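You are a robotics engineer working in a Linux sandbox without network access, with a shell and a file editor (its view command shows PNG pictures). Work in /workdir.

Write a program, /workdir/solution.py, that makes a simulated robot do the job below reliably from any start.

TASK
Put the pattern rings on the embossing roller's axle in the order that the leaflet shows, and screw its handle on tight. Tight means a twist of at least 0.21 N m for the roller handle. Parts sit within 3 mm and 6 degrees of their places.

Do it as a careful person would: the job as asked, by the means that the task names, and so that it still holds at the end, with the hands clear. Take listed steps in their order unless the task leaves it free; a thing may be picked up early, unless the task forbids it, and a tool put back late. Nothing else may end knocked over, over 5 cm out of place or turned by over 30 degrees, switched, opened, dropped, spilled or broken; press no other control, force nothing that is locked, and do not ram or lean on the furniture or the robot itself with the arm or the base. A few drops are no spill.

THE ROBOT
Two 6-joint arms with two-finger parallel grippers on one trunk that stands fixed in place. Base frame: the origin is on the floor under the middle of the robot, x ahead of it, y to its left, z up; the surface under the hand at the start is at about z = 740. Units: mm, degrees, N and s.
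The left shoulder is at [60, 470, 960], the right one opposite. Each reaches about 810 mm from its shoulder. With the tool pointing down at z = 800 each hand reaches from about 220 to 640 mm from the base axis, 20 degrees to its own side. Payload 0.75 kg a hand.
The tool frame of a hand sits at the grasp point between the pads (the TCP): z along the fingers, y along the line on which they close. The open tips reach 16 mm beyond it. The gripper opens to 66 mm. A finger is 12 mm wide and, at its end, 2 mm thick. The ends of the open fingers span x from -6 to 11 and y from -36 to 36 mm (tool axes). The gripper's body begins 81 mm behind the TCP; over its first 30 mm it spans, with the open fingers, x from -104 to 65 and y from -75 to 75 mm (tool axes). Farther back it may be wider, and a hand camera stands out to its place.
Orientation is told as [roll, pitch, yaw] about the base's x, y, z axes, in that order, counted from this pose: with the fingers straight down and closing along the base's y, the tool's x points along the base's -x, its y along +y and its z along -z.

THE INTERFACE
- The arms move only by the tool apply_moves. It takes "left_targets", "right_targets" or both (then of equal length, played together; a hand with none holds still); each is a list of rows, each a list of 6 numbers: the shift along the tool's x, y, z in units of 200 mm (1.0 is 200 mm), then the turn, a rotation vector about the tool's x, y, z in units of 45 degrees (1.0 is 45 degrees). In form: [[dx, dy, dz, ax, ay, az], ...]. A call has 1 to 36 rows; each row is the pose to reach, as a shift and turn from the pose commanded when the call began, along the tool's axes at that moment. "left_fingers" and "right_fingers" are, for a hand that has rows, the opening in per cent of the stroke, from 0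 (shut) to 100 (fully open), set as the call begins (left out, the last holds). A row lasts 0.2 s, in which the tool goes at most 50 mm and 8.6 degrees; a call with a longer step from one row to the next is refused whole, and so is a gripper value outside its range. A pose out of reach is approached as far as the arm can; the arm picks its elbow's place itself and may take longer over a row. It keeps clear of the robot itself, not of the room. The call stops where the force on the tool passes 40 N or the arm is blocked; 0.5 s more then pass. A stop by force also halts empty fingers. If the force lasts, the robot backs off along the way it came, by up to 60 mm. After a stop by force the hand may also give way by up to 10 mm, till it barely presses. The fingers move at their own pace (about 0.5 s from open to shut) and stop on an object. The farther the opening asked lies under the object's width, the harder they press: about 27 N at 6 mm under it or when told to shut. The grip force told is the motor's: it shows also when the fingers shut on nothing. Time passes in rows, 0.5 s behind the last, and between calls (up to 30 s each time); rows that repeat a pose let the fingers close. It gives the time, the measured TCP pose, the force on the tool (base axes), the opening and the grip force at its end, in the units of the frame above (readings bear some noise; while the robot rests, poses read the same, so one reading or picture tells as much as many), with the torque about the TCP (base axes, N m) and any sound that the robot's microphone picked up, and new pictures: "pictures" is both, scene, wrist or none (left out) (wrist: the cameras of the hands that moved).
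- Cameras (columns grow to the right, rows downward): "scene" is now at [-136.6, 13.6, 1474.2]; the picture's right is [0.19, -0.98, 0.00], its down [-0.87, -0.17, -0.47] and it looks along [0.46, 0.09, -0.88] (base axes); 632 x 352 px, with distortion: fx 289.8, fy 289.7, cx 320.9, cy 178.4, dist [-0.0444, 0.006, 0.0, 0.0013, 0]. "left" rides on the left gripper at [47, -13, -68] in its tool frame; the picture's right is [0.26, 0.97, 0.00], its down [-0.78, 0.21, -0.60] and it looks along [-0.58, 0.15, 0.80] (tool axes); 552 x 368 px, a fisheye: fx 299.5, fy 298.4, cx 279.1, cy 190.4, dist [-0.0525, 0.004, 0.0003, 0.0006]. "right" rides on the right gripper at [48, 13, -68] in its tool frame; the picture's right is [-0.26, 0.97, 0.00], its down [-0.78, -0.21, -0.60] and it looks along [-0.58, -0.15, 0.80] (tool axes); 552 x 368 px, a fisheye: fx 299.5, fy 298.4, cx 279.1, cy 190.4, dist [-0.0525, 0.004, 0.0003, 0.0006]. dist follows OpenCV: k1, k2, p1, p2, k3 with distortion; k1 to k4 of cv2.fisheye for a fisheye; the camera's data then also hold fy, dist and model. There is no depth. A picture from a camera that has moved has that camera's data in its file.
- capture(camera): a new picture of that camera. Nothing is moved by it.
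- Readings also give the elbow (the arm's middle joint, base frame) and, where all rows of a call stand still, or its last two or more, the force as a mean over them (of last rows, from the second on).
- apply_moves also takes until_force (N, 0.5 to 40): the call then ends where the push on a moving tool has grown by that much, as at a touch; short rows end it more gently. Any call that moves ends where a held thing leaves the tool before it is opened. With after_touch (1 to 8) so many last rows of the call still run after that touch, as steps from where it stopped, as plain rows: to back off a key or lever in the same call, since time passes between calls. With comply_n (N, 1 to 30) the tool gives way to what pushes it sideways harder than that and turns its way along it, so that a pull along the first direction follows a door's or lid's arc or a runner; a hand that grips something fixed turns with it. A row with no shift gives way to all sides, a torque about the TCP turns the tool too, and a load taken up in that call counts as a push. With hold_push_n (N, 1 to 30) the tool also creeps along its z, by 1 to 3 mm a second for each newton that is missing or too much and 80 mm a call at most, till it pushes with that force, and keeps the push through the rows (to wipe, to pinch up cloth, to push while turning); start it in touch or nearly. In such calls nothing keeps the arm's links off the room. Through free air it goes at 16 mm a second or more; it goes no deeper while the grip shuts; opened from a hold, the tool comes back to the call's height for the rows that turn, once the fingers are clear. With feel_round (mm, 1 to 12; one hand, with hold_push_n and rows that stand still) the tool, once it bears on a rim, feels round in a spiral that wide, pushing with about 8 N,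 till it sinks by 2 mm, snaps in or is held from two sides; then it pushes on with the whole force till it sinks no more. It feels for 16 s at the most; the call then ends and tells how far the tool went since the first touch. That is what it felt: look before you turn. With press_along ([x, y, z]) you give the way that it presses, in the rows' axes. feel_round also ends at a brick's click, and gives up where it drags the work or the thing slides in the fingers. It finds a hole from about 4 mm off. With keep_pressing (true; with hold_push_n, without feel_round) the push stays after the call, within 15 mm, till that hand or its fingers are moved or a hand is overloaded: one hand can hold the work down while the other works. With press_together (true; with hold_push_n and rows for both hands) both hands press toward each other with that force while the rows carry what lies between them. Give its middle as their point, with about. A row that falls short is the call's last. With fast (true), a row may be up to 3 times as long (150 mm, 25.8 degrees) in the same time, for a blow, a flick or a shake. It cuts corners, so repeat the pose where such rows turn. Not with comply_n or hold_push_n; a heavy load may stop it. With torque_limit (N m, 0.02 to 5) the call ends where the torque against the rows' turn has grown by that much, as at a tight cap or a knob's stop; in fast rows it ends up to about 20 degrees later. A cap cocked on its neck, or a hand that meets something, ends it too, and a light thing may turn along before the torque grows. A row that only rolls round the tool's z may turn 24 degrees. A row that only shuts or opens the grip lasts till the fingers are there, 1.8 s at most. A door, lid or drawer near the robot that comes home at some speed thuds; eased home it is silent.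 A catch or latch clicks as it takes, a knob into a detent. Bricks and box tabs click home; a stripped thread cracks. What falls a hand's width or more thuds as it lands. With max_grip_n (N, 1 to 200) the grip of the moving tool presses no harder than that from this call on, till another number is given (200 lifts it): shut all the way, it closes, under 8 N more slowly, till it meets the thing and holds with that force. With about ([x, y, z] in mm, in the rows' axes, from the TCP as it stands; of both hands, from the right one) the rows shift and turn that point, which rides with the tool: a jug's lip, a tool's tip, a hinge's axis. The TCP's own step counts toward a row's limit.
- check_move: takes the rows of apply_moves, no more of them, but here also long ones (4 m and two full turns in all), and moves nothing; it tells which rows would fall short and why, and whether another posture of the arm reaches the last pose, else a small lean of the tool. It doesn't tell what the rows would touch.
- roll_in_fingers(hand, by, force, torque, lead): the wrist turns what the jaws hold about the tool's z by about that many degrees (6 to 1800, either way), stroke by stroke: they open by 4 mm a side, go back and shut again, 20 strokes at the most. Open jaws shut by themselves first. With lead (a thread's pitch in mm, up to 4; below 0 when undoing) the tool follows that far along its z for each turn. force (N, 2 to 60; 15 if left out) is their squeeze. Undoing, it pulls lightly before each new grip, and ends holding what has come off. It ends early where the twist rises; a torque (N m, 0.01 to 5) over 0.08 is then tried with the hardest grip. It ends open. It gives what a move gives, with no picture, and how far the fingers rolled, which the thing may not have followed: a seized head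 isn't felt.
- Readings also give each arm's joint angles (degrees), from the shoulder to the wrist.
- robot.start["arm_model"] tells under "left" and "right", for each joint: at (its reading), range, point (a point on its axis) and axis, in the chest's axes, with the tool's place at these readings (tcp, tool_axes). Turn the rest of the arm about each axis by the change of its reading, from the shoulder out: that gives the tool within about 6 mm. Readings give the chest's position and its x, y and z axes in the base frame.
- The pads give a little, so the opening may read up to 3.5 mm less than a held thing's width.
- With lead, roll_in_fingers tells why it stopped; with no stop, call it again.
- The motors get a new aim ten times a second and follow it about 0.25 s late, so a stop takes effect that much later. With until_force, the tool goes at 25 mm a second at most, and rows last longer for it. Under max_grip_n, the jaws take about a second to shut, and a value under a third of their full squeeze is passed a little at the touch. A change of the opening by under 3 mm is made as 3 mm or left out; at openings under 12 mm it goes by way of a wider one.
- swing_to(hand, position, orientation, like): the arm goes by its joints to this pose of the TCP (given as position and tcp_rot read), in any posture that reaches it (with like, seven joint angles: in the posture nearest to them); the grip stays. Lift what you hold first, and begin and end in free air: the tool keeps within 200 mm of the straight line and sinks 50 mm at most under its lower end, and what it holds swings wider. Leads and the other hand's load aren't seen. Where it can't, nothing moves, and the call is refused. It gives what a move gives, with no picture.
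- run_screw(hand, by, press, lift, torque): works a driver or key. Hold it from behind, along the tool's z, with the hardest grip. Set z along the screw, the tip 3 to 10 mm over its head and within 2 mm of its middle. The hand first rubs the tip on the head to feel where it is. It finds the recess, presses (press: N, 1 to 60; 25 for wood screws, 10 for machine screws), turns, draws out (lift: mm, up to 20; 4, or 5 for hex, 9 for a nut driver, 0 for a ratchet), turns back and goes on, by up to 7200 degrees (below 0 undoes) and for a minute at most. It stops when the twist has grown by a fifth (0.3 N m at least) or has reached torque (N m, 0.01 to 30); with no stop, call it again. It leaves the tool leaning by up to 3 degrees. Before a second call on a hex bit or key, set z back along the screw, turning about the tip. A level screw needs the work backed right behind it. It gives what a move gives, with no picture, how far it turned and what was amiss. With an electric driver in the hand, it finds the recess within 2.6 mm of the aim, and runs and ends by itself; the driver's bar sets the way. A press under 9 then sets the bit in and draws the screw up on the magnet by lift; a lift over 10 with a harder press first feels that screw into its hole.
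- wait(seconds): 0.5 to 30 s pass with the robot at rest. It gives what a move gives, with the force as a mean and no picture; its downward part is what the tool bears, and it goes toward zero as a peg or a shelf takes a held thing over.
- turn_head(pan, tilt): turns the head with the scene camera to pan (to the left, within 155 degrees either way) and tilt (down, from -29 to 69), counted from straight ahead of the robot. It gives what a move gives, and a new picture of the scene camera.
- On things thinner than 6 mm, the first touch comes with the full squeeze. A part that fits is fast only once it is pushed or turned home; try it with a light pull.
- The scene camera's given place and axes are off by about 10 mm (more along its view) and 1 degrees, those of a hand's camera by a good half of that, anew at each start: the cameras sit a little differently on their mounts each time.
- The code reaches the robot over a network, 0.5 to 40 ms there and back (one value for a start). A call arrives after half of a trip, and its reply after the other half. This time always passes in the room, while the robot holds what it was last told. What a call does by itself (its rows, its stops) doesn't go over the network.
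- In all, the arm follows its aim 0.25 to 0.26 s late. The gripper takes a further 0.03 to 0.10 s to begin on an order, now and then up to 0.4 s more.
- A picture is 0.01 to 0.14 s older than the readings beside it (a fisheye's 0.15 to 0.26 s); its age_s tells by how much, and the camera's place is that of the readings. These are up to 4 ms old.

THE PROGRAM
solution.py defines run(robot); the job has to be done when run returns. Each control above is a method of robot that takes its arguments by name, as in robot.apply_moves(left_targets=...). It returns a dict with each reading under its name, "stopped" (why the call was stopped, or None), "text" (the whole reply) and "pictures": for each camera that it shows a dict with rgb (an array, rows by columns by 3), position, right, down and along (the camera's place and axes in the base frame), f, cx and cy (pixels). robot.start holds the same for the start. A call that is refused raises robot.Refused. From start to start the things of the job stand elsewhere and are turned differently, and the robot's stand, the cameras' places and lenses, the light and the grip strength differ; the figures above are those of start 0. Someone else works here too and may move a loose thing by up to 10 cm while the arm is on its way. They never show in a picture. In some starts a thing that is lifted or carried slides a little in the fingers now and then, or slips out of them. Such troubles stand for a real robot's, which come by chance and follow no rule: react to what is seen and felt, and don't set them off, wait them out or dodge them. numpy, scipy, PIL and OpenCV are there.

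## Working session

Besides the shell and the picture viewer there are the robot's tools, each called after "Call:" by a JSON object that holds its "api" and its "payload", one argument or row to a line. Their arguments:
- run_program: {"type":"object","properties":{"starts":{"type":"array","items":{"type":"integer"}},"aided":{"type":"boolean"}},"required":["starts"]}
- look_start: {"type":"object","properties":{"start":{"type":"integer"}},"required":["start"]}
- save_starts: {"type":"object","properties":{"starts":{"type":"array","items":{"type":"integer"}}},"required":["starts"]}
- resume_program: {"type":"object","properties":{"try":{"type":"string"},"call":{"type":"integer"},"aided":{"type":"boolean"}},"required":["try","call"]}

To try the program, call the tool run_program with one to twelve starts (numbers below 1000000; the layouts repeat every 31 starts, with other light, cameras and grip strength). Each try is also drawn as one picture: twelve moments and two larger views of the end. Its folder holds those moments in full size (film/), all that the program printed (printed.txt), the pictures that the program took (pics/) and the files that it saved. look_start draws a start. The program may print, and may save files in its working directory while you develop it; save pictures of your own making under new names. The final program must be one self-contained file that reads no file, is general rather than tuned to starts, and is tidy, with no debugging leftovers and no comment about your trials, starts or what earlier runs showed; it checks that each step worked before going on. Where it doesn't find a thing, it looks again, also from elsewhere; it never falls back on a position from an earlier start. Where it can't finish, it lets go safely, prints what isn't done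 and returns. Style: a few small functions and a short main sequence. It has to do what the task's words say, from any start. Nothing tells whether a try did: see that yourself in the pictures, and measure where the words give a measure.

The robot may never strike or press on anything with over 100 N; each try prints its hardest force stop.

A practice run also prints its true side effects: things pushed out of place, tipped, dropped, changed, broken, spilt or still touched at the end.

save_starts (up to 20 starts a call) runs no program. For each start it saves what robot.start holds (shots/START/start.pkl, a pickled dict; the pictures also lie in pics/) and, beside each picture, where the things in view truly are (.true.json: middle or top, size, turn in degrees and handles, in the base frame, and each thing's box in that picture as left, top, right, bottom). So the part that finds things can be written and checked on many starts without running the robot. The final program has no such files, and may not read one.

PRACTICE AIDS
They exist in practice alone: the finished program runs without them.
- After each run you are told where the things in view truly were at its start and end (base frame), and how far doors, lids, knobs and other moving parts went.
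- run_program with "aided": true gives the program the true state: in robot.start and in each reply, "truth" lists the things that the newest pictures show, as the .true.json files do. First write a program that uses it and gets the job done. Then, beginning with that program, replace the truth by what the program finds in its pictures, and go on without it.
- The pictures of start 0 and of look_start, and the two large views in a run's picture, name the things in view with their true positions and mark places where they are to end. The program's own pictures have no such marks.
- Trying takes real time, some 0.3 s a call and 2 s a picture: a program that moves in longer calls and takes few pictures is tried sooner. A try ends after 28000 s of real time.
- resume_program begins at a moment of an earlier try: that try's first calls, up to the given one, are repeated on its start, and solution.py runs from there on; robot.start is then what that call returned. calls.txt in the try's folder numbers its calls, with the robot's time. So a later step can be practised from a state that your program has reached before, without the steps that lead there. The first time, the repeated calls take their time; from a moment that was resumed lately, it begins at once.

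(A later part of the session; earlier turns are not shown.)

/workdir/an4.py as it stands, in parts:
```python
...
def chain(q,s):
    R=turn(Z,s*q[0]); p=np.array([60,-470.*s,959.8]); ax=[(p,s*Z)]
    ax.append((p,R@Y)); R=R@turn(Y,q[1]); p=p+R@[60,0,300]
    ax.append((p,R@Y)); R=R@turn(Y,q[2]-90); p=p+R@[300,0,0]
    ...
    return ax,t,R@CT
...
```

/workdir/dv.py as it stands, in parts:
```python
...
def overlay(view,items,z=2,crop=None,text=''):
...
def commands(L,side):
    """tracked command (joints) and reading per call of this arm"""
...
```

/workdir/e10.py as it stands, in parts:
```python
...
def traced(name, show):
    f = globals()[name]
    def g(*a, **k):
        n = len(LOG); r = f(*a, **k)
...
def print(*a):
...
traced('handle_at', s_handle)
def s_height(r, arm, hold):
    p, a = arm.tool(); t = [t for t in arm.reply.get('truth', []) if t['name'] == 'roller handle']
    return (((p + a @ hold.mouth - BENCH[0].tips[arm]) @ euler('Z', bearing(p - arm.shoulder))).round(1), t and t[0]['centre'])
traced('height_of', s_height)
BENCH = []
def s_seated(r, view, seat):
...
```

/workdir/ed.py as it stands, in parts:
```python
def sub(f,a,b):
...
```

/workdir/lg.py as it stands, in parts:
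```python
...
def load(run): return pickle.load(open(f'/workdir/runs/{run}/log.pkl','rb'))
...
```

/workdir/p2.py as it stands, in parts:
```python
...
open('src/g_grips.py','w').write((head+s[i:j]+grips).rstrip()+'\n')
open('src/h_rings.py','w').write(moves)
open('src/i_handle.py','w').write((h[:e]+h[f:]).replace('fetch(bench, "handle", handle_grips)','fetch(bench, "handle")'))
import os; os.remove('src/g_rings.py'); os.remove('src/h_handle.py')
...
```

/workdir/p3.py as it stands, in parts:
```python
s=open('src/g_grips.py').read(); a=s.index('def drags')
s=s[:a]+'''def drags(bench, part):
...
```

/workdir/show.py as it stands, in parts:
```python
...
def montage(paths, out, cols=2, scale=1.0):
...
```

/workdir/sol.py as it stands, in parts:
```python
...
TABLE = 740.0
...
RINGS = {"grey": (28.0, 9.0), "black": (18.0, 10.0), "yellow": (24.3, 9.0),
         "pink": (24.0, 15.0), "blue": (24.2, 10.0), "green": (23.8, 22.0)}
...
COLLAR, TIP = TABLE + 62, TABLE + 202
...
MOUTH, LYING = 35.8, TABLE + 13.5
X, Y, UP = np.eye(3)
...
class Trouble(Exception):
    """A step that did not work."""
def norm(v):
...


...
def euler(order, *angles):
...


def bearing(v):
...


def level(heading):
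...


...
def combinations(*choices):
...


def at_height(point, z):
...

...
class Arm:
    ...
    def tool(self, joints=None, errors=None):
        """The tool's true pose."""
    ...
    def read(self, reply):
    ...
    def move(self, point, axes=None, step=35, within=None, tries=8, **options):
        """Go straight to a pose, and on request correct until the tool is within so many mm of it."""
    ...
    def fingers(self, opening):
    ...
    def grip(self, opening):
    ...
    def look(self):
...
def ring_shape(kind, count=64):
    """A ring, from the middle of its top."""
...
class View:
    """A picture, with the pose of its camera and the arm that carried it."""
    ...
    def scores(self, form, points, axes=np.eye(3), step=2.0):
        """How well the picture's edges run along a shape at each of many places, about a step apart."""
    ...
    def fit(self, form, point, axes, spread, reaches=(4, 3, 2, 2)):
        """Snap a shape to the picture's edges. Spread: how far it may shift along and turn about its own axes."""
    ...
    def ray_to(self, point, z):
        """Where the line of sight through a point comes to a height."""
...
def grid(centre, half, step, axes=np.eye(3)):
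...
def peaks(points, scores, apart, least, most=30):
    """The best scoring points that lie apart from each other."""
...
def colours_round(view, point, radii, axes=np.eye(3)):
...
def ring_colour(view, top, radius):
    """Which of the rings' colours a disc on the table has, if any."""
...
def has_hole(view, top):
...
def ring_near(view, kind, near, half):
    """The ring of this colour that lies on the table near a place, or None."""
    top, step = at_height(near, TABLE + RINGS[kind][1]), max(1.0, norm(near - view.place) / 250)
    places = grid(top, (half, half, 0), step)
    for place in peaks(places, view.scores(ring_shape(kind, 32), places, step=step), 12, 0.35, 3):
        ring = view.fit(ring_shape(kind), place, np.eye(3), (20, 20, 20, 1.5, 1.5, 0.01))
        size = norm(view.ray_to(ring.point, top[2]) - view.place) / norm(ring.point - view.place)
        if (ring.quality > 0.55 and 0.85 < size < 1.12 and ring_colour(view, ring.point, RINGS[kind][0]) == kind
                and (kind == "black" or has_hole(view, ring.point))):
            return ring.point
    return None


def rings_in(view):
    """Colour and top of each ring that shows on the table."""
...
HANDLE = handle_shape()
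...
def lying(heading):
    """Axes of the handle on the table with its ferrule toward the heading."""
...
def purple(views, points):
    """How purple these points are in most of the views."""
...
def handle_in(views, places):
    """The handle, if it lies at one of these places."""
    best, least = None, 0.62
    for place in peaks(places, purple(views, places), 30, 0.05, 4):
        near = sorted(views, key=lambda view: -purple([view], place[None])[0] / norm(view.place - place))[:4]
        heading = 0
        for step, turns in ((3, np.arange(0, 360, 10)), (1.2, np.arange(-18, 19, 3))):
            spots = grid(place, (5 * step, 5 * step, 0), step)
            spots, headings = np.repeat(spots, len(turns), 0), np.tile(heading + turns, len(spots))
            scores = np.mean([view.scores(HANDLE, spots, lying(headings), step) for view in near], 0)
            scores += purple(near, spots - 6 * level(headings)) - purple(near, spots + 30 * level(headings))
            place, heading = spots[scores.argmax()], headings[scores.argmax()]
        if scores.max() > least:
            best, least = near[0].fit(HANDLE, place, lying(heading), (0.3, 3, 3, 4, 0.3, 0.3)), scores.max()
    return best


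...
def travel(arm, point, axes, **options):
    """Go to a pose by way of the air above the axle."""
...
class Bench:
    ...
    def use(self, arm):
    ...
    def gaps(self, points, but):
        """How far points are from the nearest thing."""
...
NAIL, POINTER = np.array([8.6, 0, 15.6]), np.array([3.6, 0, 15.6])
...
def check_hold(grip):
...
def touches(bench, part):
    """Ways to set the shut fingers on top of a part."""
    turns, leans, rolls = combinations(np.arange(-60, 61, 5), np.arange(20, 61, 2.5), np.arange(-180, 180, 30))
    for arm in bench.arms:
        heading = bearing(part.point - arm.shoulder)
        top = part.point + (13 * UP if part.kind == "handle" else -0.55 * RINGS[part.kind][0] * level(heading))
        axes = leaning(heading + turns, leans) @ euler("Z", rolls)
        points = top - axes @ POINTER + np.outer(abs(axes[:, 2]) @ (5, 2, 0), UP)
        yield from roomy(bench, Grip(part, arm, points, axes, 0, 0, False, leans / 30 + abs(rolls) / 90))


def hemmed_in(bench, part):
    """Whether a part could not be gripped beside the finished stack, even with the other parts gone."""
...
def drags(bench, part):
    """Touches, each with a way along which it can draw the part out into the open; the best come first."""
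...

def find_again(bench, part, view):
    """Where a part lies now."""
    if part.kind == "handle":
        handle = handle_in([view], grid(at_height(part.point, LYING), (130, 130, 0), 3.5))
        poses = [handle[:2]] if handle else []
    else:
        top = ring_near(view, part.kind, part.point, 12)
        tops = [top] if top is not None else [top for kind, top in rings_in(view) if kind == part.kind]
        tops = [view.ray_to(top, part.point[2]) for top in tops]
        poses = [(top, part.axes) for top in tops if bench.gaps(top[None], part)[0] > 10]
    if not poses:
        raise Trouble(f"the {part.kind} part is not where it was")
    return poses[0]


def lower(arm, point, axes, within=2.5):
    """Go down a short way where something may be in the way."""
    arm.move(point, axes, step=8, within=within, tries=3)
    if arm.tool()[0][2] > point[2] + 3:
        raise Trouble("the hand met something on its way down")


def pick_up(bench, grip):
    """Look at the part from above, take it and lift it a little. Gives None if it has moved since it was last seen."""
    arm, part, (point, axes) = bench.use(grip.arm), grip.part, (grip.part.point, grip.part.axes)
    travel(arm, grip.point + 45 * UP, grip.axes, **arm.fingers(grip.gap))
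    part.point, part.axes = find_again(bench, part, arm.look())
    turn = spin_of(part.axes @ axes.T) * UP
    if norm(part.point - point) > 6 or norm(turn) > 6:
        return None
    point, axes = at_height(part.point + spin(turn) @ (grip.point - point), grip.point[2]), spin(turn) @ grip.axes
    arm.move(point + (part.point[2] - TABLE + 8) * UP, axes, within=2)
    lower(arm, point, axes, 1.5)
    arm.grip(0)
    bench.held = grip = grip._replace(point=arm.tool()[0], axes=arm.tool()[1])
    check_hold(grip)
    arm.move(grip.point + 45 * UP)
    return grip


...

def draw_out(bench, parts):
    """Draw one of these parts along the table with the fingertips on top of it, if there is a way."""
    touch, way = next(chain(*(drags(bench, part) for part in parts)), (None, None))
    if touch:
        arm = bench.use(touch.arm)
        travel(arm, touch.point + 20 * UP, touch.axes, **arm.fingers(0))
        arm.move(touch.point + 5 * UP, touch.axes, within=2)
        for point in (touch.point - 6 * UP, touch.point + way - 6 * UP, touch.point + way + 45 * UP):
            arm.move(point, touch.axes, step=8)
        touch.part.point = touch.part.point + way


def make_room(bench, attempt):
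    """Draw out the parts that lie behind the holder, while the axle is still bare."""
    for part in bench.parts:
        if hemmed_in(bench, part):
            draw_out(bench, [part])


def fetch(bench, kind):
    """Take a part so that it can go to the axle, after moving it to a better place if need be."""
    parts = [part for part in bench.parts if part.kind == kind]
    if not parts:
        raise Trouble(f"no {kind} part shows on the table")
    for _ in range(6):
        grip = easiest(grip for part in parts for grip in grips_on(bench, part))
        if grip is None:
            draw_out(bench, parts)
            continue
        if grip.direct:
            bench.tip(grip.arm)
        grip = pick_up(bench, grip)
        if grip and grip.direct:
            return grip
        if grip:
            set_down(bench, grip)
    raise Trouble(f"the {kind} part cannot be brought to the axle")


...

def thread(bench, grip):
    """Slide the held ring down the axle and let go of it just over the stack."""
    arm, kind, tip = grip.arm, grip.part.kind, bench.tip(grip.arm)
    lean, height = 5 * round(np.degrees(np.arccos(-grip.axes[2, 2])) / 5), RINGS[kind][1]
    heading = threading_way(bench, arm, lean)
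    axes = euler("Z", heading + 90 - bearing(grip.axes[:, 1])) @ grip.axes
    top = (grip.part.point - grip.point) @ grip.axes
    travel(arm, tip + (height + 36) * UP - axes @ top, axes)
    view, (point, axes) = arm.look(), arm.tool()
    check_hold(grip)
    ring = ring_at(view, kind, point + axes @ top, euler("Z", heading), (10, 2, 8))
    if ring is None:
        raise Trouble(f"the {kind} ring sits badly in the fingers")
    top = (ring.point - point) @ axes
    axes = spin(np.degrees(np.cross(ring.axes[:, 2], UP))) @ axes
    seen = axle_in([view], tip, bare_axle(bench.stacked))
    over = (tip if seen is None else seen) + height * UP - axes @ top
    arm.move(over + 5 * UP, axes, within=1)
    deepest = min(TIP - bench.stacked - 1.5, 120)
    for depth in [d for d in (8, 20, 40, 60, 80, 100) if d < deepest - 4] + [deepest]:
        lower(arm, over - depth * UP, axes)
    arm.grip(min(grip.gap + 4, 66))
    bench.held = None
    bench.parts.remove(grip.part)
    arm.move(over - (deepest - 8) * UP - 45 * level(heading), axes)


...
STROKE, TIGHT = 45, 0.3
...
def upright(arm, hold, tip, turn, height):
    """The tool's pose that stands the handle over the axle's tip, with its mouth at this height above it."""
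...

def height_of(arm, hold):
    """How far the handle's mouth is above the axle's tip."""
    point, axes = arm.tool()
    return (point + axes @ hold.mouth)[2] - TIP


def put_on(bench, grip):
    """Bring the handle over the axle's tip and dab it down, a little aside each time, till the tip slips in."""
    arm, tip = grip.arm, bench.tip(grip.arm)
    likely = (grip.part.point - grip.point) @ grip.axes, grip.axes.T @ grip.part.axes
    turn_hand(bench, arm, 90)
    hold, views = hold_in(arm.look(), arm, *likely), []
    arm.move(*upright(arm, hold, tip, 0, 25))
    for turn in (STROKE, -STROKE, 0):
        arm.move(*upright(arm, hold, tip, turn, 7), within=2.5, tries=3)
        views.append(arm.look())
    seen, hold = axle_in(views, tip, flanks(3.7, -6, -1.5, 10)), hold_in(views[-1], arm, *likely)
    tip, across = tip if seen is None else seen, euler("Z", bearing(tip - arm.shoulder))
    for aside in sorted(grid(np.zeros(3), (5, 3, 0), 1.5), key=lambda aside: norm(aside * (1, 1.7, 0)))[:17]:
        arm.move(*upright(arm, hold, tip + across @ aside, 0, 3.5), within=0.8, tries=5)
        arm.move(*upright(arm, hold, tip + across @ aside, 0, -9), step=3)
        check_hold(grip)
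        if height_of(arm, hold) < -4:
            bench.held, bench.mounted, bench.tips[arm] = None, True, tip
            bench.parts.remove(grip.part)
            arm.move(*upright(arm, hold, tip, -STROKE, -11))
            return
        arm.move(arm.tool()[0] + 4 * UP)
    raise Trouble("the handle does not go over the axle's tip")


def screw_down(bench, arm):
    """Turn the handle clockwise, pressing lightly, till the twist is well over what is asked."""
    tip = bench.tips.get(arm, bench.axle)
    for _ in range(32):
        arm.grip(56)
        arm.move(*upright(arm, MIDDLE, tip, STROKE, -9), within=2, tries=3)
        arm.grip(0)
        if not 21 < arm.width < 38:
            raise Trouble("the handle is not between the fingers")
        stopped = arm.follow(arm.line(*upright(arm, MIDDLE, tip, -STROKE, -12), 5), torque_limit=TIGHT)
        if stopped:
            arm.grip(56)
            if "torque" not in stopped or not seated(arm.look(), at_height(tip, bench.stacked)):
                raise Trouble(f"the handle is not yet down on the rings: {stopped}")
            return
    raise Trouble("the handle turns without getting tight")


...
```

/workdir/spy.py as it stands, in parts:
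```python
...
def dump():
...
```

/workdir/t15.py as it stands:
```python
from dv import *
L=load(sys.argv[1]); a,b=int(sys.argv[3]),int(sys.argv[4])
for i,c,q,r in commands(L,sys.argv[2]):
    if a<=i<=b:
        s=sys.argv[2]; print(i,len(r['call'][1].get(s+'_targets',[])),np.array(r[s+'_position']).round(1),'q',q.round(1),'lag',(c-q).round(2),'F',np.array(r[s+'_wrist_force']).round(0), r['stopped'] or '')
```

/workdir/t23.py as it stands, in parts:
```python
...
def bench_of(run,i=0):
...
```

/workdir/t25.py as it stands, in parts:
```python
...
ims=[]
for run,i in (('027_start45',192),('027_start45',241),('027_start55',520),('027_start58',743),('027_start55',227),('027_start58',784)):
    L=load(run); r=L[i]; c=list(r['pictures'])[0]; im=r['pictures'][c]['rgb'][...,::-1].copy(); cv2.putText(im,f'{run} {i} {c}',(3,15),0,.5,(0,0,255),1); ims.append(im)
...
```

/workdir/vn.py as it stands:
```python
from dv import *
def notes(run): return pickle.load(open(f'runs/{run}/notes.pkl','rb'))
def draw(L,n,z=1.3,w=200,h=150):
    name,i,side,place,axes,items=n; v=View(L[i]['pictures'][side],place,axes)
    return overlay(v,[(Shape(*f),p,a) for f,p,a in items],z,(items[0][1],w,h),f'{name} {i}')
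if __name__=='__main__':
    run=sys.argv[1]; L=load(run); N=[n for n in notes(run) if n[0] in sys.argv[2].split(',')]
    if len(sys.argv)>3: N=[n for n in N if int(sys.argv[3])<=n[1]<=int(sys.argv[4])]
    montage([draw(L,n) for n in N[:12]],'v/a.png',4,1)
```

View /workdir/v/a.png

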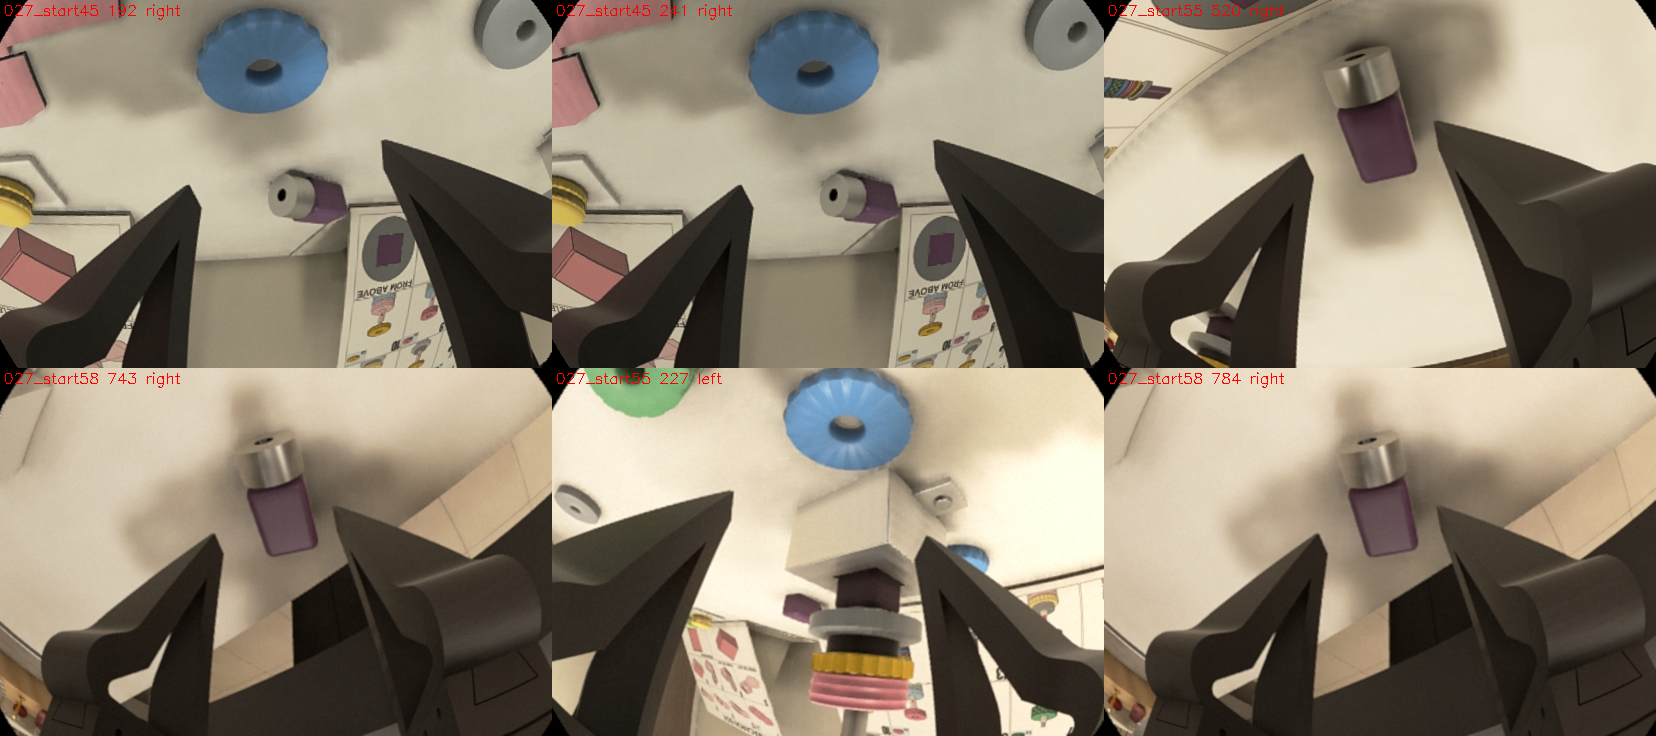

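```bash
cd /workdir && cat > t26.py <<'E'
from t23 import *
ims=[]
for run,i in (('027_start45',192),('027_start55',227),('027_start55',520),('027_start58',743)):
    L,S,arms,view,b=bench_of(run,0); v=view(i); p,a=v.tool; near=p+a@NAIL
    if i in(192,227):
        kind='blue'; top=at_height(near,750); places=grid(top,(14,14,0),1.); sc=v.scores(ring_shape(kind,32),places,step=1.); print(run,i,sc.max(),places[sc.argmax()]-top)
        ring=v.fit(ring_shape(kind),places[sc.argmax()],np.eye(3),(20,20,20,1.5,1.5,.01)); size=norm(v.ray_to(ring.point,750)-v.place)/norm(ring.point-v.place)
        hole,body=(colours_round(v,ring.point,r).mean(1) for r in((1,3,5),(11,14)))
        print(ring.quality,size,ring_colour(v,ring.point,24.2),has_hole(v,ring.point),np.percentile(hole,10)/np.median(body),ring.point-top)
        ims.append(overlay(v,[(ring_shape(kind),ring.point,ring.axes)],2,(ring.point,200,200)))
    else:
        places=grid(at_height(near,LYING),(130,130,0),3.5); pu=purple([v],places); P=peaks(places,pu,30,.05,4); print(run,i,pu.max(),[q-near for q in P])
        place,heading=P[0],0
        for step,turns in ((3,np.arange(0,360,10)),(1.2,np.arange(-18,19,3))):
            spots=grid(place,(5*step,5*step,0),step); spots,headings=np.repeat(spots,len(turns),0),np.tile(heading+turns,len(spots))
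            s1=v.scores(HANDLE,spots,lying(headings),step); s2=purple([v],spots-6*level(headings))-purple([v],spots+30*level(headings)); k=(s1+s2).argmax(); place,heading=spots[k],headings[k]; print(s1[k],s2[k],place-near,heading)
        m=v.fit(HANDLE,place,lying(heading),(3,3,3,4,.3,.3)); print(m.quality,m.point-place)
        ims.append(overlay(v,[(HANDLE,place,lying(heading))],2,(place,200,200)))
montage(ims,'v/a.png',4,1)
E
python t26.py
```

```text
027_start45 192 0.8002835514462486 [-2. -1.  0.]
0.4996879641817108 0.9892896667454631 blue True 0.39571625 [-1.12 -0.98 -0.88]
027_start55 227 0.8350960960739183 [0. 1. 0.]
0.5328865370845455 0.9658608537797726 blue True 0.38113198 [ 1.59 -1.29 -3.01]
027_start55 520 0.2 [array([-38.5 ,  -7.  , -34.64]), array([-14.  ,  10.5 , -34.64]), array([ 52.5 ,  91.  , -34.64]), array([ 63.  ,  31.5 , -34.64])]
0.4046683325068344 0.2 [-32.5    8.   -34.64] 160
0.25687116293957324 0.2 [-37.3    9.2  -34.64] 145
0.18075081206155919 [-0.52 -0.06  0.48]
027_start58 743 0.2 [array([-38.5 ,   7.  , -34.87]), array([-10.5 ,  -7.  , -34.87])]
0.27118436435788207 0.2 [-38.5   16.   -34.87] 90
0.27840015398084644 0.2 [-39.7   16.   -34.87] 96
0.2915414180460749 [-1.18  0.7   0.15]
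```

View /workdir/v/a.png

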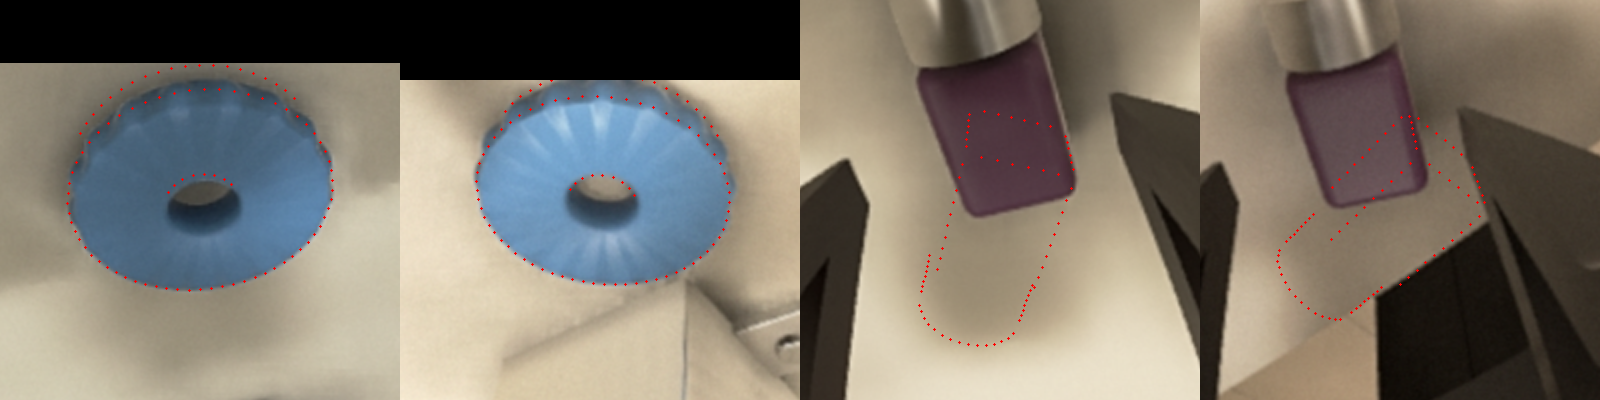

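```bash
cd /workdir && cat > t27.py <<'E'
from vn import *
ims=[]
for run,i in (('027_start58',87),('027_start58',218),('027_start55',82),('027_start58',402),('027_start43',None),('027_start45',None)):
    L=load(run); N=[n for n in notes(run) if n[0]=='ring' and (n[1]==i or i is None and abs(norm(n[5][0][0][0][0])-18)<.1)]
    ims.append(draw(L,N[0],3.3,270,190))
montage(ims,'v/a.png',3,1)
E
python t27.py
```

```text
(no output)
```

View /workdir/v/a.png

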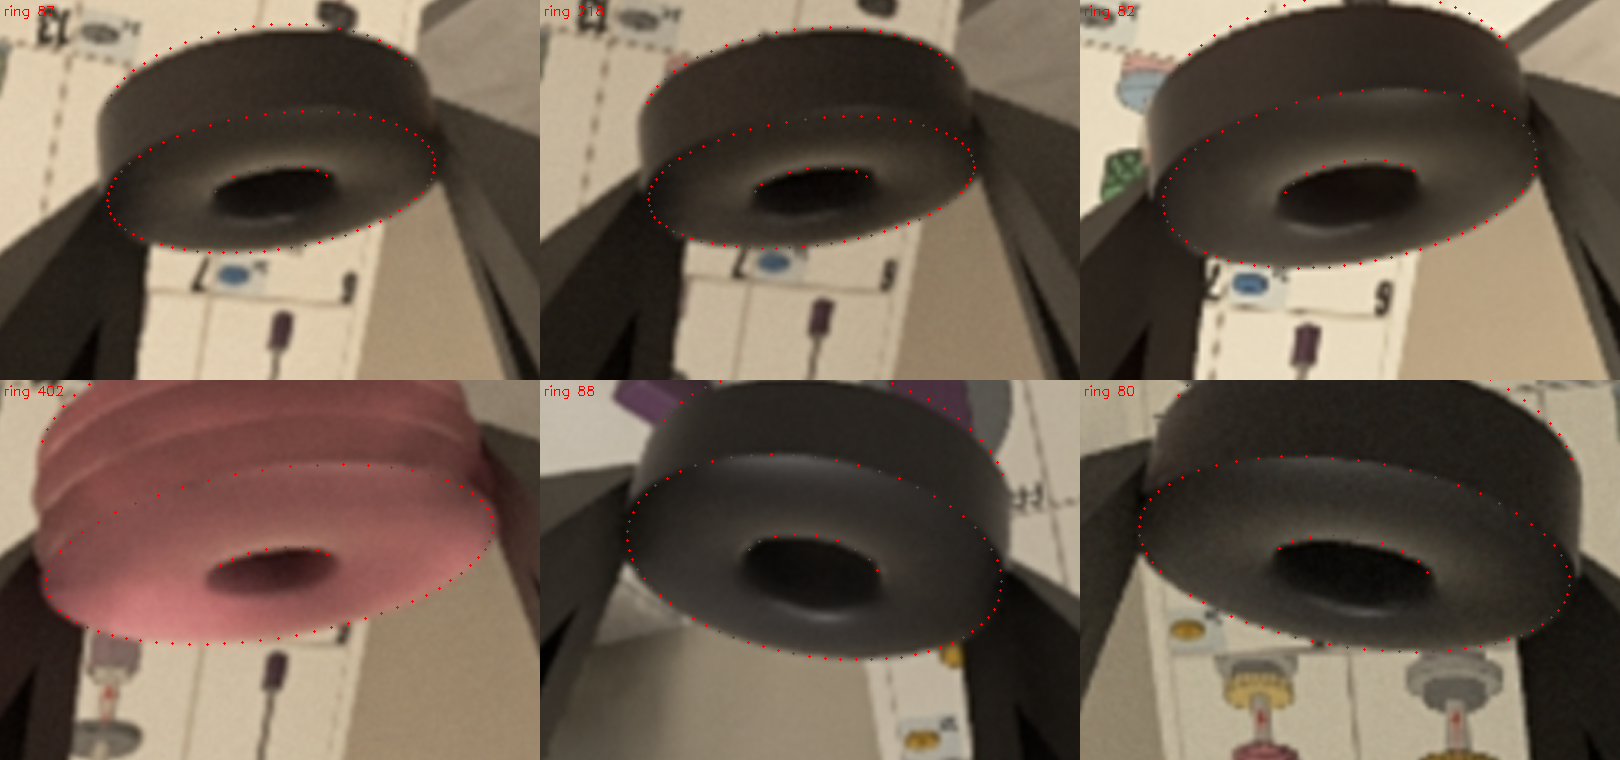

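```bash
cd /workdir && python - <<'E'
from vn import *
import glob
for d in sorted(glob.glob('runs/0[12]*')):
    run=d[5:]
    try: L=load(run); N=notes(run)
    except Exception: continue
    n=sum(x[0]=='ring' for x in N)
    if n and 'truth' in L[0]: print(run,len(L),n)
L=load('017_start1'); print({t['name']:t['size'] for r in L for t in r.get('truth',[]) if 'ring' in t['name'] or 'roller' in t['name']})
print([t for t in L[-1].get('truth',[]) if 'axle' in t['name']][:1])
E
```

```text
012_start6 154 7
014_start6 249 12
016_start6 186 10
{}
[]
```

```bash
cd /workdir && cat > t28.py <<'E'
from t23 import *
from vn import notes
import re
for run in sys.argv[1:]:
    L=load(run); N=notes(run); St=[n for n in N if n[0]=='state']
    for l in N[0][1]:
        if 'draw_out' in l and int(re.findall(r'\d+',l)[0])<80:
            a,b=map(int,re.findall(r'\d+',l)[:2]); print(run,l)
            for side in('left','right'):
                C=[c for c in commands(L,side) if b-4<=c[0]<b]
                if len(C)>2:
                    for i,c,q,r in C[:3]: print('   ',side,np.round(r[side+'_position'],1),np.round(r[side+'_tcp_rot']),np.round(r[side+'_wrist_force']))
    P0,P1=St[0][2]['parts'],St[1][2]['parts']
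    for k,(p,q) in enumerate(zip(P0,P1)):
        if norm(p[1]-q[1])>5: print('  ',p[0],p[1],'->',q[1])
    print([l[:90] for l in N[0][1] if 'pick_up' in l and 'None' in l])
E
python t28.py 027_start43 027_start45 027_start55 027_start58
```

```text
027_start43 [33-43] draw_out ('grey', array([545.65,  69.68, 749.  ]))
    left [551.3  38.3 781.7] [  28.  -39. -136.] [ 6. -2. -4.]
    left [553.9  35.9 777.5] [  29.  -39. -137.] [-11.   7.   7.]
    left [546.5  82.3 776.5] [  29.  -39. -136.] [ 7. -5. -1.]
   grey [550.01  19.87 749.  ] -> [545.65  69.68 749.  ]
["[309-313] pick_up ('grey', 'left', True, -7.8, 'lean', 35, 'shift', None, 'w', 65.9)"]
027_start45 [33-40] draw_out ('green', array([664.51, 128.27, 762.  ]))
    left [621.1  57.2 773.3] [-41.  -1.  23.] [-9.  4.  4.]
    left [623.1  56.7 769.3] [-41.  -1.  23.] [-11.   7.   6.]
    left [642.4 137.4 769.2] [-41.  -1.  23.] [12. -6. -0.]
   green [641.22  41.34 762.  ] -> [664.51 128.27 762.  ]
["[550-555] pick_up ('handle', 'right', False, 0.5, 'lean', 45, 'shift', None, 'w', 43.6)", "[556-560] pick_up ('handle', 'right', False, 0.0, 'lean', 30, 'shift', None, 'w', 43.6)", "[561-565] pick_up ('handle', 'right', False, 0.5, 'lean', 45, 'shift', None, 'w', 43.6)", "[566-570] pick_up ('handle', 'right', False, 0.0, 'lean', 30, 'shift', None, 'w', 43.6)"]
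027_start55 [33-39] draw_out ('blue', array([526.91,  -7.16, 750.  ]))
    right [493.4 -65.4 769.5] [  2. -49.  99.] [-7. -4.  4.]
    right [495.9 -62.9 765.5] [  2. -50. 100.] [-6. -4.  8.]
    right [522.  -22.9 762.2] [  2. -50. 100.] [-10.  -6.   7.]
   blue [501.91 -50.46 750.  ] -> [526.91  -7.16 750.  ]
["[146-149] pick_up ('black', 'left', True, -7.8, 'lean', 35, 'shift', None, 'w', 48.0)", "[328-332] pick_up ('blue', 'left', True, -8.9, 'lean', 35, 'shift', None, 'w', 60.5)"]
027_start58 [33-39] draw_out ('handle', array([ 523.54, -104.01,  753.54]))
    right [532.6 -53.8 789.3] [ -1. -20.  73.] [1. 0. 3.]
    right [533.2 -52.7 784.7] [ -1. -21.  73.] [-10.  -8.  10.]
    right [524.1 -96.  784.9] [ -1. -21.  73.] [ 8.  7. -1.]
   handle [532.22 -54.77 753.54] -> [ 523.54 -104.01  753.54]
[]
```

```bash
cd /workdir && python t15.py 027_start58 right 402 414 | cut -c1-150; python t15.py 027_start58 right 154 161| cut -c1-150;  python t15.py 027_start55 right 83 89| cut -c1-150
```

```text
402 1 [439.3 -38.4 997.3] q [48.8 21.2 79.9 -0.4 43.4 -1.1] lag [-0.19 -2.15 -0.06  0.16 -0.16 -0.23] F [7. 8. 0.] 
403 2 [434.5 -41.6 971. ] q [48.8 21.6 84.3  0.2 39.2 -1.5] lag [-0.22 -0.5   0.06  0.08 -0.24 -0.  ] F [-0.  1.  3.] 
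404 2 [434.9 -43.3 968.2] q [48.7 21.8 84.4  0.1 39.4 -1.2] lag [-0.13 -0.67  0.06  0.2  -0.48  0.02] F [-3. -3. -0.] 
405 2 [435.  -43.  968.4] q [48.6 21.7 84.5  0.4 39.2 -1.3] lag [ 0.21 -2.07 -0.04 -0.08 -0.26  0.19] F [ 6.  6. -0.] 
406 2 [435.2 -41.  970.7] q [48.7 21.7 84.3  0.3 38.9 -1.5] lag [ 0.16 -2.1  -0.65 -0.27  0.    0.37] F [ 2.  3. -4.] 
407 2 [435.1 -43.  968.9] q [48.8 21.7 84.5 -0.3 39.1 -1.2] lag [ 0.15 -2.1  -0.02  0.26  0.1  -0.07] F [ 7.  6. -1.] 
408 2 [434.4 -41.7 970.7] q [48.7 21.6 84.3  0.4 39.3 -1.5] lag [-0.11 -2.07 -0.66  0.13 -0.12  0.23] F [ 0.  1. -3.] 
409 2 [434.3 -41.6 970.8] q [48.7 21.6 84.4  0.5 39.2 -1.6] lag [-0.1  -2.02  0.14 -0.37 -0.21  0.33] F [ 4.  5. -2.] 
410 2 [434.1 -43.2 968.3] q [48.8 21.6 84.8 -0.1 38.9 -1. ] lag [-0.15 -0.44 -0.31  0.01  0.04 -0.01] F [0. 2. 2.] 
411 3 [436.  -41.2 963.5] q [48.7 21.9 85.6  0.1 36.8 -1.1] lag [-0.09  0.02  0.02  0.26  0.01 -0.28] F [0. 0. 7.] 
412 3 [436.1 -41.  963.4] q [48.8 22.  85.6 -0.1 36.8 -0.9] lag [-0.14  0.29  0.25  0.47  0.34 -0.59] F [1. 0. 9.] 
413 2 [435.3 -40.2 963.3] q [48.7 22.  85.5  0.8 36.8 -2.3] lag [-0.07  0.48  0.44 -0.42  0.48  0.47] F [-1. -0. 10.] 
154 2 [432.6 -44.3 969.3] q [49.3 21.4 84.7 -2.2 39.8  0.1] lag [ 0.17 -0.23 -0.25 -0.06 -0.45  0.14] F [0. 0. 3.] 
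155 2 [432.  -43.8 967.1] q [49.4 21.6 84.7 -2.4 39.8  0.5] lag [ 0.1  -0.44 -0.19  0.15 -0.73 -0.2 ] F [-2. -2.  1.] 
156 2 [432.4 -42.5 967.4] q [49.4 21.6 84.8 -2.2 39.1  0.2] lag [-0.18 -1.96 -0.27  0.1  -0.33 -0.1 ] F [ 4.  4. -1.] 
157 2 [432.3 -43.1 969.4] q [49.4 21.4 84.9 -2.4 39.2  0.4] lag [-0.21 -1.85 -1.15  0.25  0.1  -0.22] F [ 1.  2. -4.] 
158 3 [433.4 -42.5 961.8] q [49.3 21.8 86.  -2.1 37.1 -0.2] lag [-0.1   0.07 -0.12  0.01 -0.07  0.34] F [1. 1. 4.] 
159 2 [433.2 -42.2 961.7] q [49.3 21.8 86.  -2.2 37.1  0.1] lag [ 0.15  0.33  0.03 -0.23  0.3   0.36] F [-2. -2.  8.] 
160 2 [433.3 -42.1 961.7] q [49.4 21.8 86.1 -2.6 36.9  0.3] lag [0.07 0.56 0.08 0.07 0.53 0.33] F [-3. -2. 10.] 
83 3 [434.3 -41.4 969.3] q [48.8 21.7 84.5  0.5 39.   2.6] lag [-0.26 -0.11 -0.52  0.24  0.1   0.01] F [1. 1. 3.] 
84 2 [435.6 -40.7 970. ] q [48.7 21.9 83.9  0.5 39.4  2.7] lag [-0.32 -0.27 -0.97  0.39  0.24 -0.08] F [-6. -6. -0.] 
85 2 [435.5 -42.2 969.2] q [48.5 21.9 84.   1.  39.7  2.7] lag [-0.18 -1.85 -0.    0.08 -0.11 -0.19] F [ 5.  6. -1.] 
86 3 [437.  -40.8 963. ] q [48.5 22.1 85.4  0.9 36.8  2.3] lag [ 0.15  0.12  0.13 -0.2   0.25  0.03] F [2. 2. 9.] 
87 3 [436.9 -41.3 962.9] q [48.5 22.1 85.4  0.7 36.9  2.5] lag [ 0.2   0.45  0.2  -0.03  0.63  0.21] F [-2. -2. 10.] 
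88 2 [436.5 -41.  962.8] q [48.6 22.1 85.5  0.6 36.9  2.8] lag [ 0.18  0.72  0.23  0.07  0.76 -0.09] F [ 0. -1. 12.] 
```

```bash
cd /workdir && cat > t29.py <<'E'
from vn import *
import glob,json,re
print({t['name']:t['size'] for f in glob.glob('shots/1/pics/*.true.json') for t in json.load(open(f))['things'] if 'ring' in t['name'] or 'roller' in t['name']})
D=[]
for d in sorted(glob.glob('runs/02[47]*')):
    run=d[5:]; L=load(run); N=notes(run)
    for n in N:
        if n[0]=='ring':
            name,i,side,place,axes,items=n; f,p,a=items[0]
            if L[i][side+'_gripper_width']>57 or p[2]<960: continue
            R=norm(f[0][0]); H=-f[0][64][2]; kind=[k for k,v in RINGS.items() if abs(v[0]-R)<.01 and abs(v[1]-H)<.01][0]
            if L[i][side+'_gripper_width']>2*R+3: continue
            D.append((run,i,side,kind,L[i]['pictures'][side],place,axes,p,a,L[i][side+'_gripper_width']))
pickle.dump(D,open('v/inhand.pkl','wb'))
ims=[]
for kind in RINGS:
    K=[d for d in D if d[3]==kind]; print(kind,len(K),np.mean([d[9] for d in K]).round(1))
    for d in (K[1],K[-2]):
        v=View(*d[4:7]); ims.append(overlay(v,[(ring_shape(kind),d[7],d[8])],1.7,(d[7]-4*UP,205,135)))
montage(ims,'v/a.png',4,1)
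E
python t29.py
```

```text
{'guide ring': [56.0, 56.0, 9.0], 'spacer ring': [36.0, 36.0, 10.0], 'fluted ring': [50.0, 50.0, 9.0], 'ribbed ring': [48.0, 48.0, 15.0], 'beaded ring': [50.0, 50.0, 10.0], 'quilted ring': [48.0, 48.0, 22.0], 'roller handle': [28.0, 28.0, 54.0], 'roller axle': [28.0, 28.0, 194.0]}
grey 19 54.3
black 28 34.5
yellow 27 48.3
pink 21 46.4
blue 21 48.0
green 10 46.3
```

View /workdir/v/a.png

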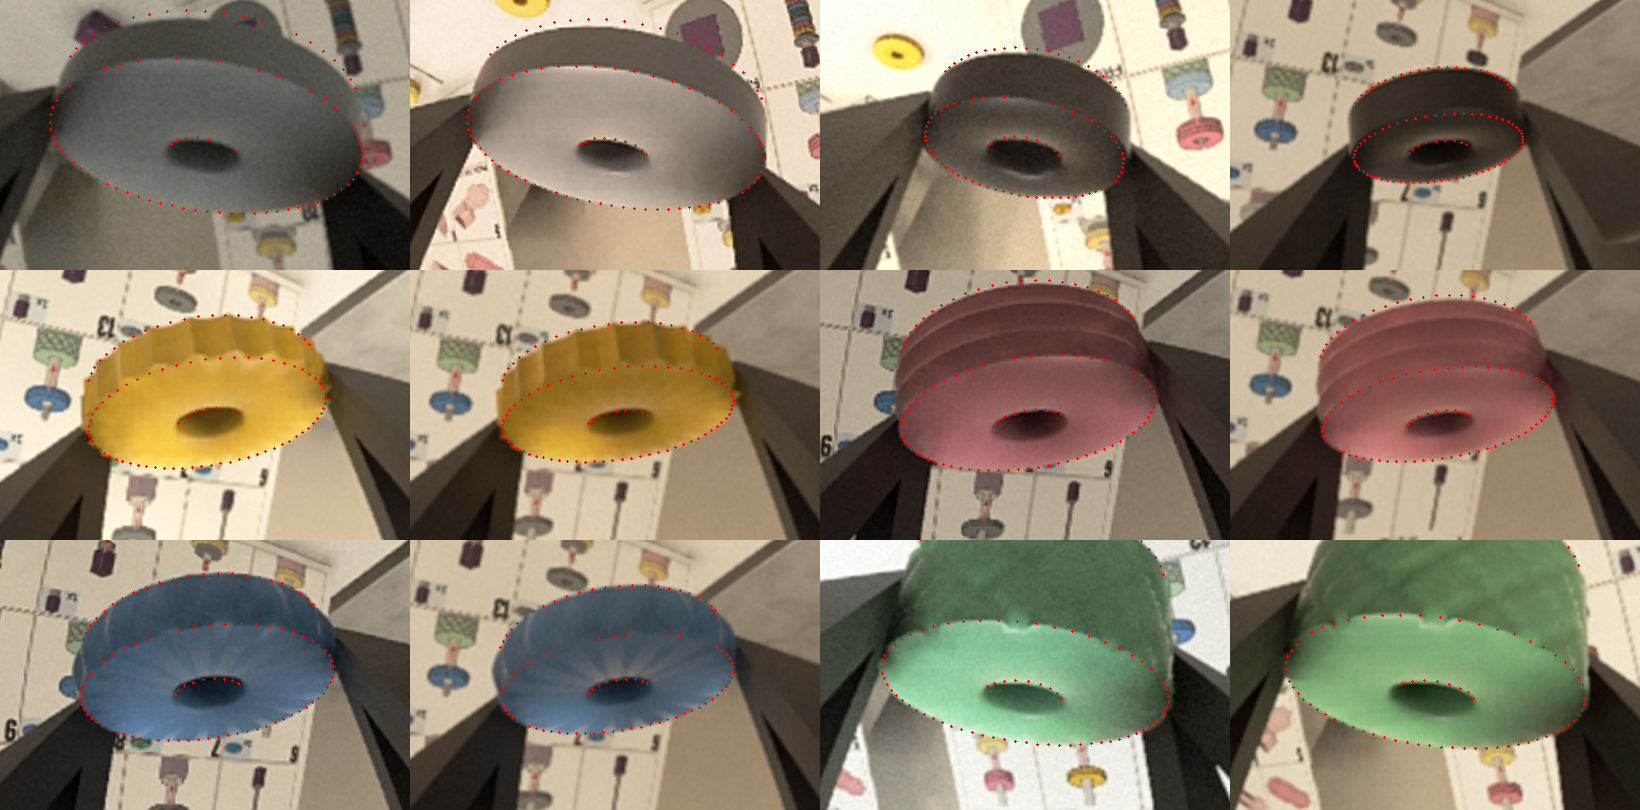

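```bash
cd /workdir && cat > p4.py <<'E'
from ed import sub
sub('src/d_find.py','''    top, step = at_height(near, TABLE + RINGS[kind][1]), max(1.0, norm(near - view.place) / 250)
    places = grid(top, (half, half, 0), step)
''','''    top, distance = at_height(near, TABLE + RINGS[kind][1]), norm(near - view.place)
    step, least = max(1.0, distance / 250), np.interp(distance, (120, 250), (0.33, 0.55))
    places = grid(top, (half, half, 0), step)
''')
sub('src/d_find.py','ring.quality > 0.55 and','ring.quality > least and')
sub('src/d_find.py','''    best, least = None, 0.62
    for place in peaks(places, purple(views, places), 30, 0.05, 4):
''','''    best, least, shades = None, 0.62, purple(views, places)
    for peak in peaks(places, shades, 45, 0.05, 4):
        place = np.average(places, 0, shades * (shades > 0.05) * (norm(places - peak) < 45))
''')
sub('src/g_grips.py','''    """Ways to set the shut fingers on top of a part."""
    turns, leans, rolls = combinations(np.arange(-60, 61, 5), np.arange(20, 61, 2.5), np.arange(-180, 180, 30))
    for arm in bench.arms:
        heading = bearing(part.point - arm.shoulder)
        top = part.point + (13 * UP if part.kind == "handle" else -0.55 * RINGS[part.kind][0] * level(heading))
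''','''    """Ways to set the shut fingers on the handle or into a ring's hole, or failing that on the ring's near side."""
    turns, leans, rolls = combinations(np.arange(-60, 61, 5), np.arange(20, 61, 2.5), np.arange(-180, 180, 30))
    for arm, back in product(bench.arms, (0, 13)):
        heading = bearing(part.point - arm.shoulder)
        top = part.point - back * level(heading) + (13 if part.kind == "handle" else 0) * UP
''')
sub('src/g_grips.py','leans / 30 + abs(rolls) / 90))','back + leans / 30 + abs(rolls) / 90))')
s=open('src/h_rings.py').read()
a=s.index('def find_again'); b=s.index('def lower')
s=s[:a]+'''def find_again(bench, part, view):
    """Bring a part's pose up to date. Tells whether the view shows it."""
    if part.kind == "handle":
        handle = handle_in([view], grid(at_height(part.point, LYING), (130, 130, 0), 3.5))
        poses = [handle[:2]] if handle else []
    else:
        top = ring_near(view, part.kind, part.point, 12)
        tops = [top] if top is not None else [top for kind, top in rings_in(view) if kind == part.kind]
        tops = [view.ray_to(top, part.point[2]) for top in tops]
        poses = [(top, part.axes) for top in tops if bench.gaps(top[None], part)[0] > 10]
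    if poses:
        part.point, part.axes = poses[0]
    return bool(poses)


'''+s[b:]
open('src/h_rings.py','w').write(s)
sub('src/h_rings.py','''    part.point, part.axes = find_again(bench, part, arm.look())
''','''    if not find_again(bench, part, arm.look()):
        raise Trouble(f"the {part.kind} part is not where it was")
''')
s=open('src/h_rings.py').read()
a=s.index('def draw_out'); b=s.index('def fetch')
s=s[:a]+'''def draw_out(bench, parts):
    """Draw one of these parts along the table with the fingertips, if there is a way."""
    touch, way = next(chain(*(drags(bench, part) for part in parts)), (None, None))
    if touch is None:
        return
    arm, part, offset = bench.use(touch.arm), touch.part, touch.point - touch.part.point
    travel(arm, touch.point + 30 * UP, touch.axes, **arm.fingers(0))
    find_again(bench, part, arm.look())
    start = part.point + offset
    if norm(start - touch.point) < 8:
        arm.move(start + 5 * UP, touch.axes, within=1.5)
        for point in (start - 8 * UP, start + way - 8 * UP, start + way + 30 * UP):
            arm.move(point, touch.axes, step=8)
        part.point = part.point + way
        find_again(bench, part, arm.look())


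def make_room(bench, attempt):
    """Draw out the parts that lie behind the holder, while the axle is still bare."""
    for part in bench.parts * 3:
        if hemmed_in(bench, part):
            draw_out(bench, [part])


'''+s[b:]
a=s.index('def thread(')
s=s[:a]+'''def dab(grip, point, axes, step):
    """Dab the held part down on the axle's tip, a little aside each time, till the tip slips in. Tells where it did."""
    arm, across = grip.arm, euler("Z", bearing(axes[:, 2]))
    for aside in sorted(grid(np.zeros(3), (5, 3, 0), step), key=lambda aside: norm(aside * (1, 1.7, 0)))[:17]:
        over = point + across @ aside
        arm.move(over + 4 * UP, axes, within=step / 2, tries=5)
        arm.move(over - 9 * UP, axes, step=2 * step)
        check_hold(grip)
        if arm.tool()[0][2] < over[2] - 4.5:
            return over
        arm.move(arm.tool()[0] + 4 * UP)
    raise Trouble(f"the {grip.part.kind} part does not go over the axle's tip")


'''+s[a:]
open('src/h_rings.py','w').write(s)
sub('src/h_rings.py','''    over = (tip if seen is None else seen) + height * UP - axes @ top
    arm.move(over + 5 * UP, axes, within=1)
    deepest = min(TIP - bench.stacked - 1.5, 120)
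    for depth in [d for d in (8, 20, 40, 60, 80, 100) if d < deepest - 4] + [deepest]:
''','''    over = dab(grip, (tip if seen is None else seen) + height * UP - axes @ top, axes, 2.5)
    deepest = min(TIP - bench.stacked - 1.5, 120)
    for depth in [*np.arange(20, deepest - 4, 20), deepest]:
''')
s=open('src/i_handle.py').read()
a=s.index('def height_of'); b=s.index('def put_on'); s=s[:a]+s[b:]
a=s.index('    tip, across = tip if seen'); b=s.index('def screw_down')
s=s[:a]+'''    tip = tip if seen is None else seen
    dab(grip, *upright(arm, hold, tip, 0, 0), 1.5)
    bench.held, bench.mounted, bench.tips[arm] = None, True, tip
    bench.parts.remove(grip.part)
    arm.move(*upright(arm, hold, tip, -STROKE, -11))


'''+s[b:]
s=s.replace('''"""Bring the handle over the axle's tip and dab it down, a little aside each time, till the tip slips in."""''','''"""Stand the handle over the axle's tip, slip it on and start its thread."""''')
open('src/i_handle.py','w').write(s)
s=open('e10.py').read(); a=s.index('def s_height'); b=s.index('BENCH = []')
s=s[:a]+"traced('dab', lambda r, g, p, a, s: (g.part.kind, (r - p) @ euler('Z', bearing(a[:, 2])), round((g.arm.tool()[0] - r)[2], 1)))\n"+s[b:]
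open('e10.py','w').write(s)
E
python p4.py && OUT=sol.py ./build.sh && python fe4.py 2 12 14 19 23 24 26 30 && cat > t30.py <<'E'
from t23 import *
from vn import notes
import re
for run in sys.argv[1:]:
    L,S,arms,view,b=bench_of(run,0); lines=notes(run)[0][1]; I=[]
    for l in lines:
        n=[int(x) for x in re.findall(r'\d+',l)[:2]]
        if "pick_up ('handle" in l: I+=[i for i in range(*n) if L[i].get('pictures')][-1:]
        if 'handle part is not where' in l: I.append(n[0]-1)
    for i in I[:7]:
        v=view(i); p,a=v.tool; near=at_height(p+a@NAIL,LYING); h=handle_in([v],grid(near,(130,130,0),3.5))
        print(run,i,h and (h.point,round(bearing(h.axes[:,2]),1),round(h.quality,2)))
E
python t30.py 027_start45 027_start55 027_start58 027_start43 027_start31
```

```text
2 [540  60] early-yellow[ 72 -27][  8 -49]r10 relay-handle 1s
12 [490  10] early-grey[63  6][32 38]r11 early-handle[ 150 -230][ 21 -45]r15 relay-handle 4s
14 [540 110] early-green[ 95 -67][23 86]r8 tight-green5 relay-blue relay-handle 2s
19 [540  10] early-blue[92 26][-99  83]r14 1s
23 [440  10] early-black[69  5][12 48]r11 3s
24 [440 -40] early-blue[59 -6][ 28 -40]r10 3s
26 [540 -40] early-blue[77 24][17 46]r11 1s
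30 [490  10] early-grey[61 17][35 35]r10 2s
027_start45 554 (array([ 663.31, -149.28,  754.16]), 65.4, 0.4)
027_start45 559 (array([ 663.17, -150.44,  753.88]), 64.6, 0.52)
027_start45 564 (array([ 662.9 , -150.  ,  754.23]), 65.6, 0.42)
027_start45 569 (array([ 663.34, -150.41,  753.81]), 64.4, 0.51)
027_start45 574 (array([ 662.47, -150.49,  754.36]), 65.3, 0.42)
027_start45 593 (array([344.85,  21.87, 754.  ]), 43.0, 0.48)
027_start55 520 None
027_start55 562 None
027_start55 602 None
027_start55 642 None
027_start55 684 None
027_start55 724 None
027_start55 764 None
027_start58 726 (array([521.77, -95.56, 753.62]), 50.7, 0.52)
027_start58 743 None
027_start58 784 None
027_start58 823 None
027_start58 862 None
027_start58 903 None
027_start58 942 None
027_start43 344 (array([ 637.32, -216.8 ,  753.44]), -169.7, 0.46)
027_start43 361 None
027_start31 323 (array([ 677.66, -272.28,  753.94]), 154.8, 0.62)
027_start31 341 (array([ 264.22, -108.77,  753.63]), -179.1, 0.43)
```

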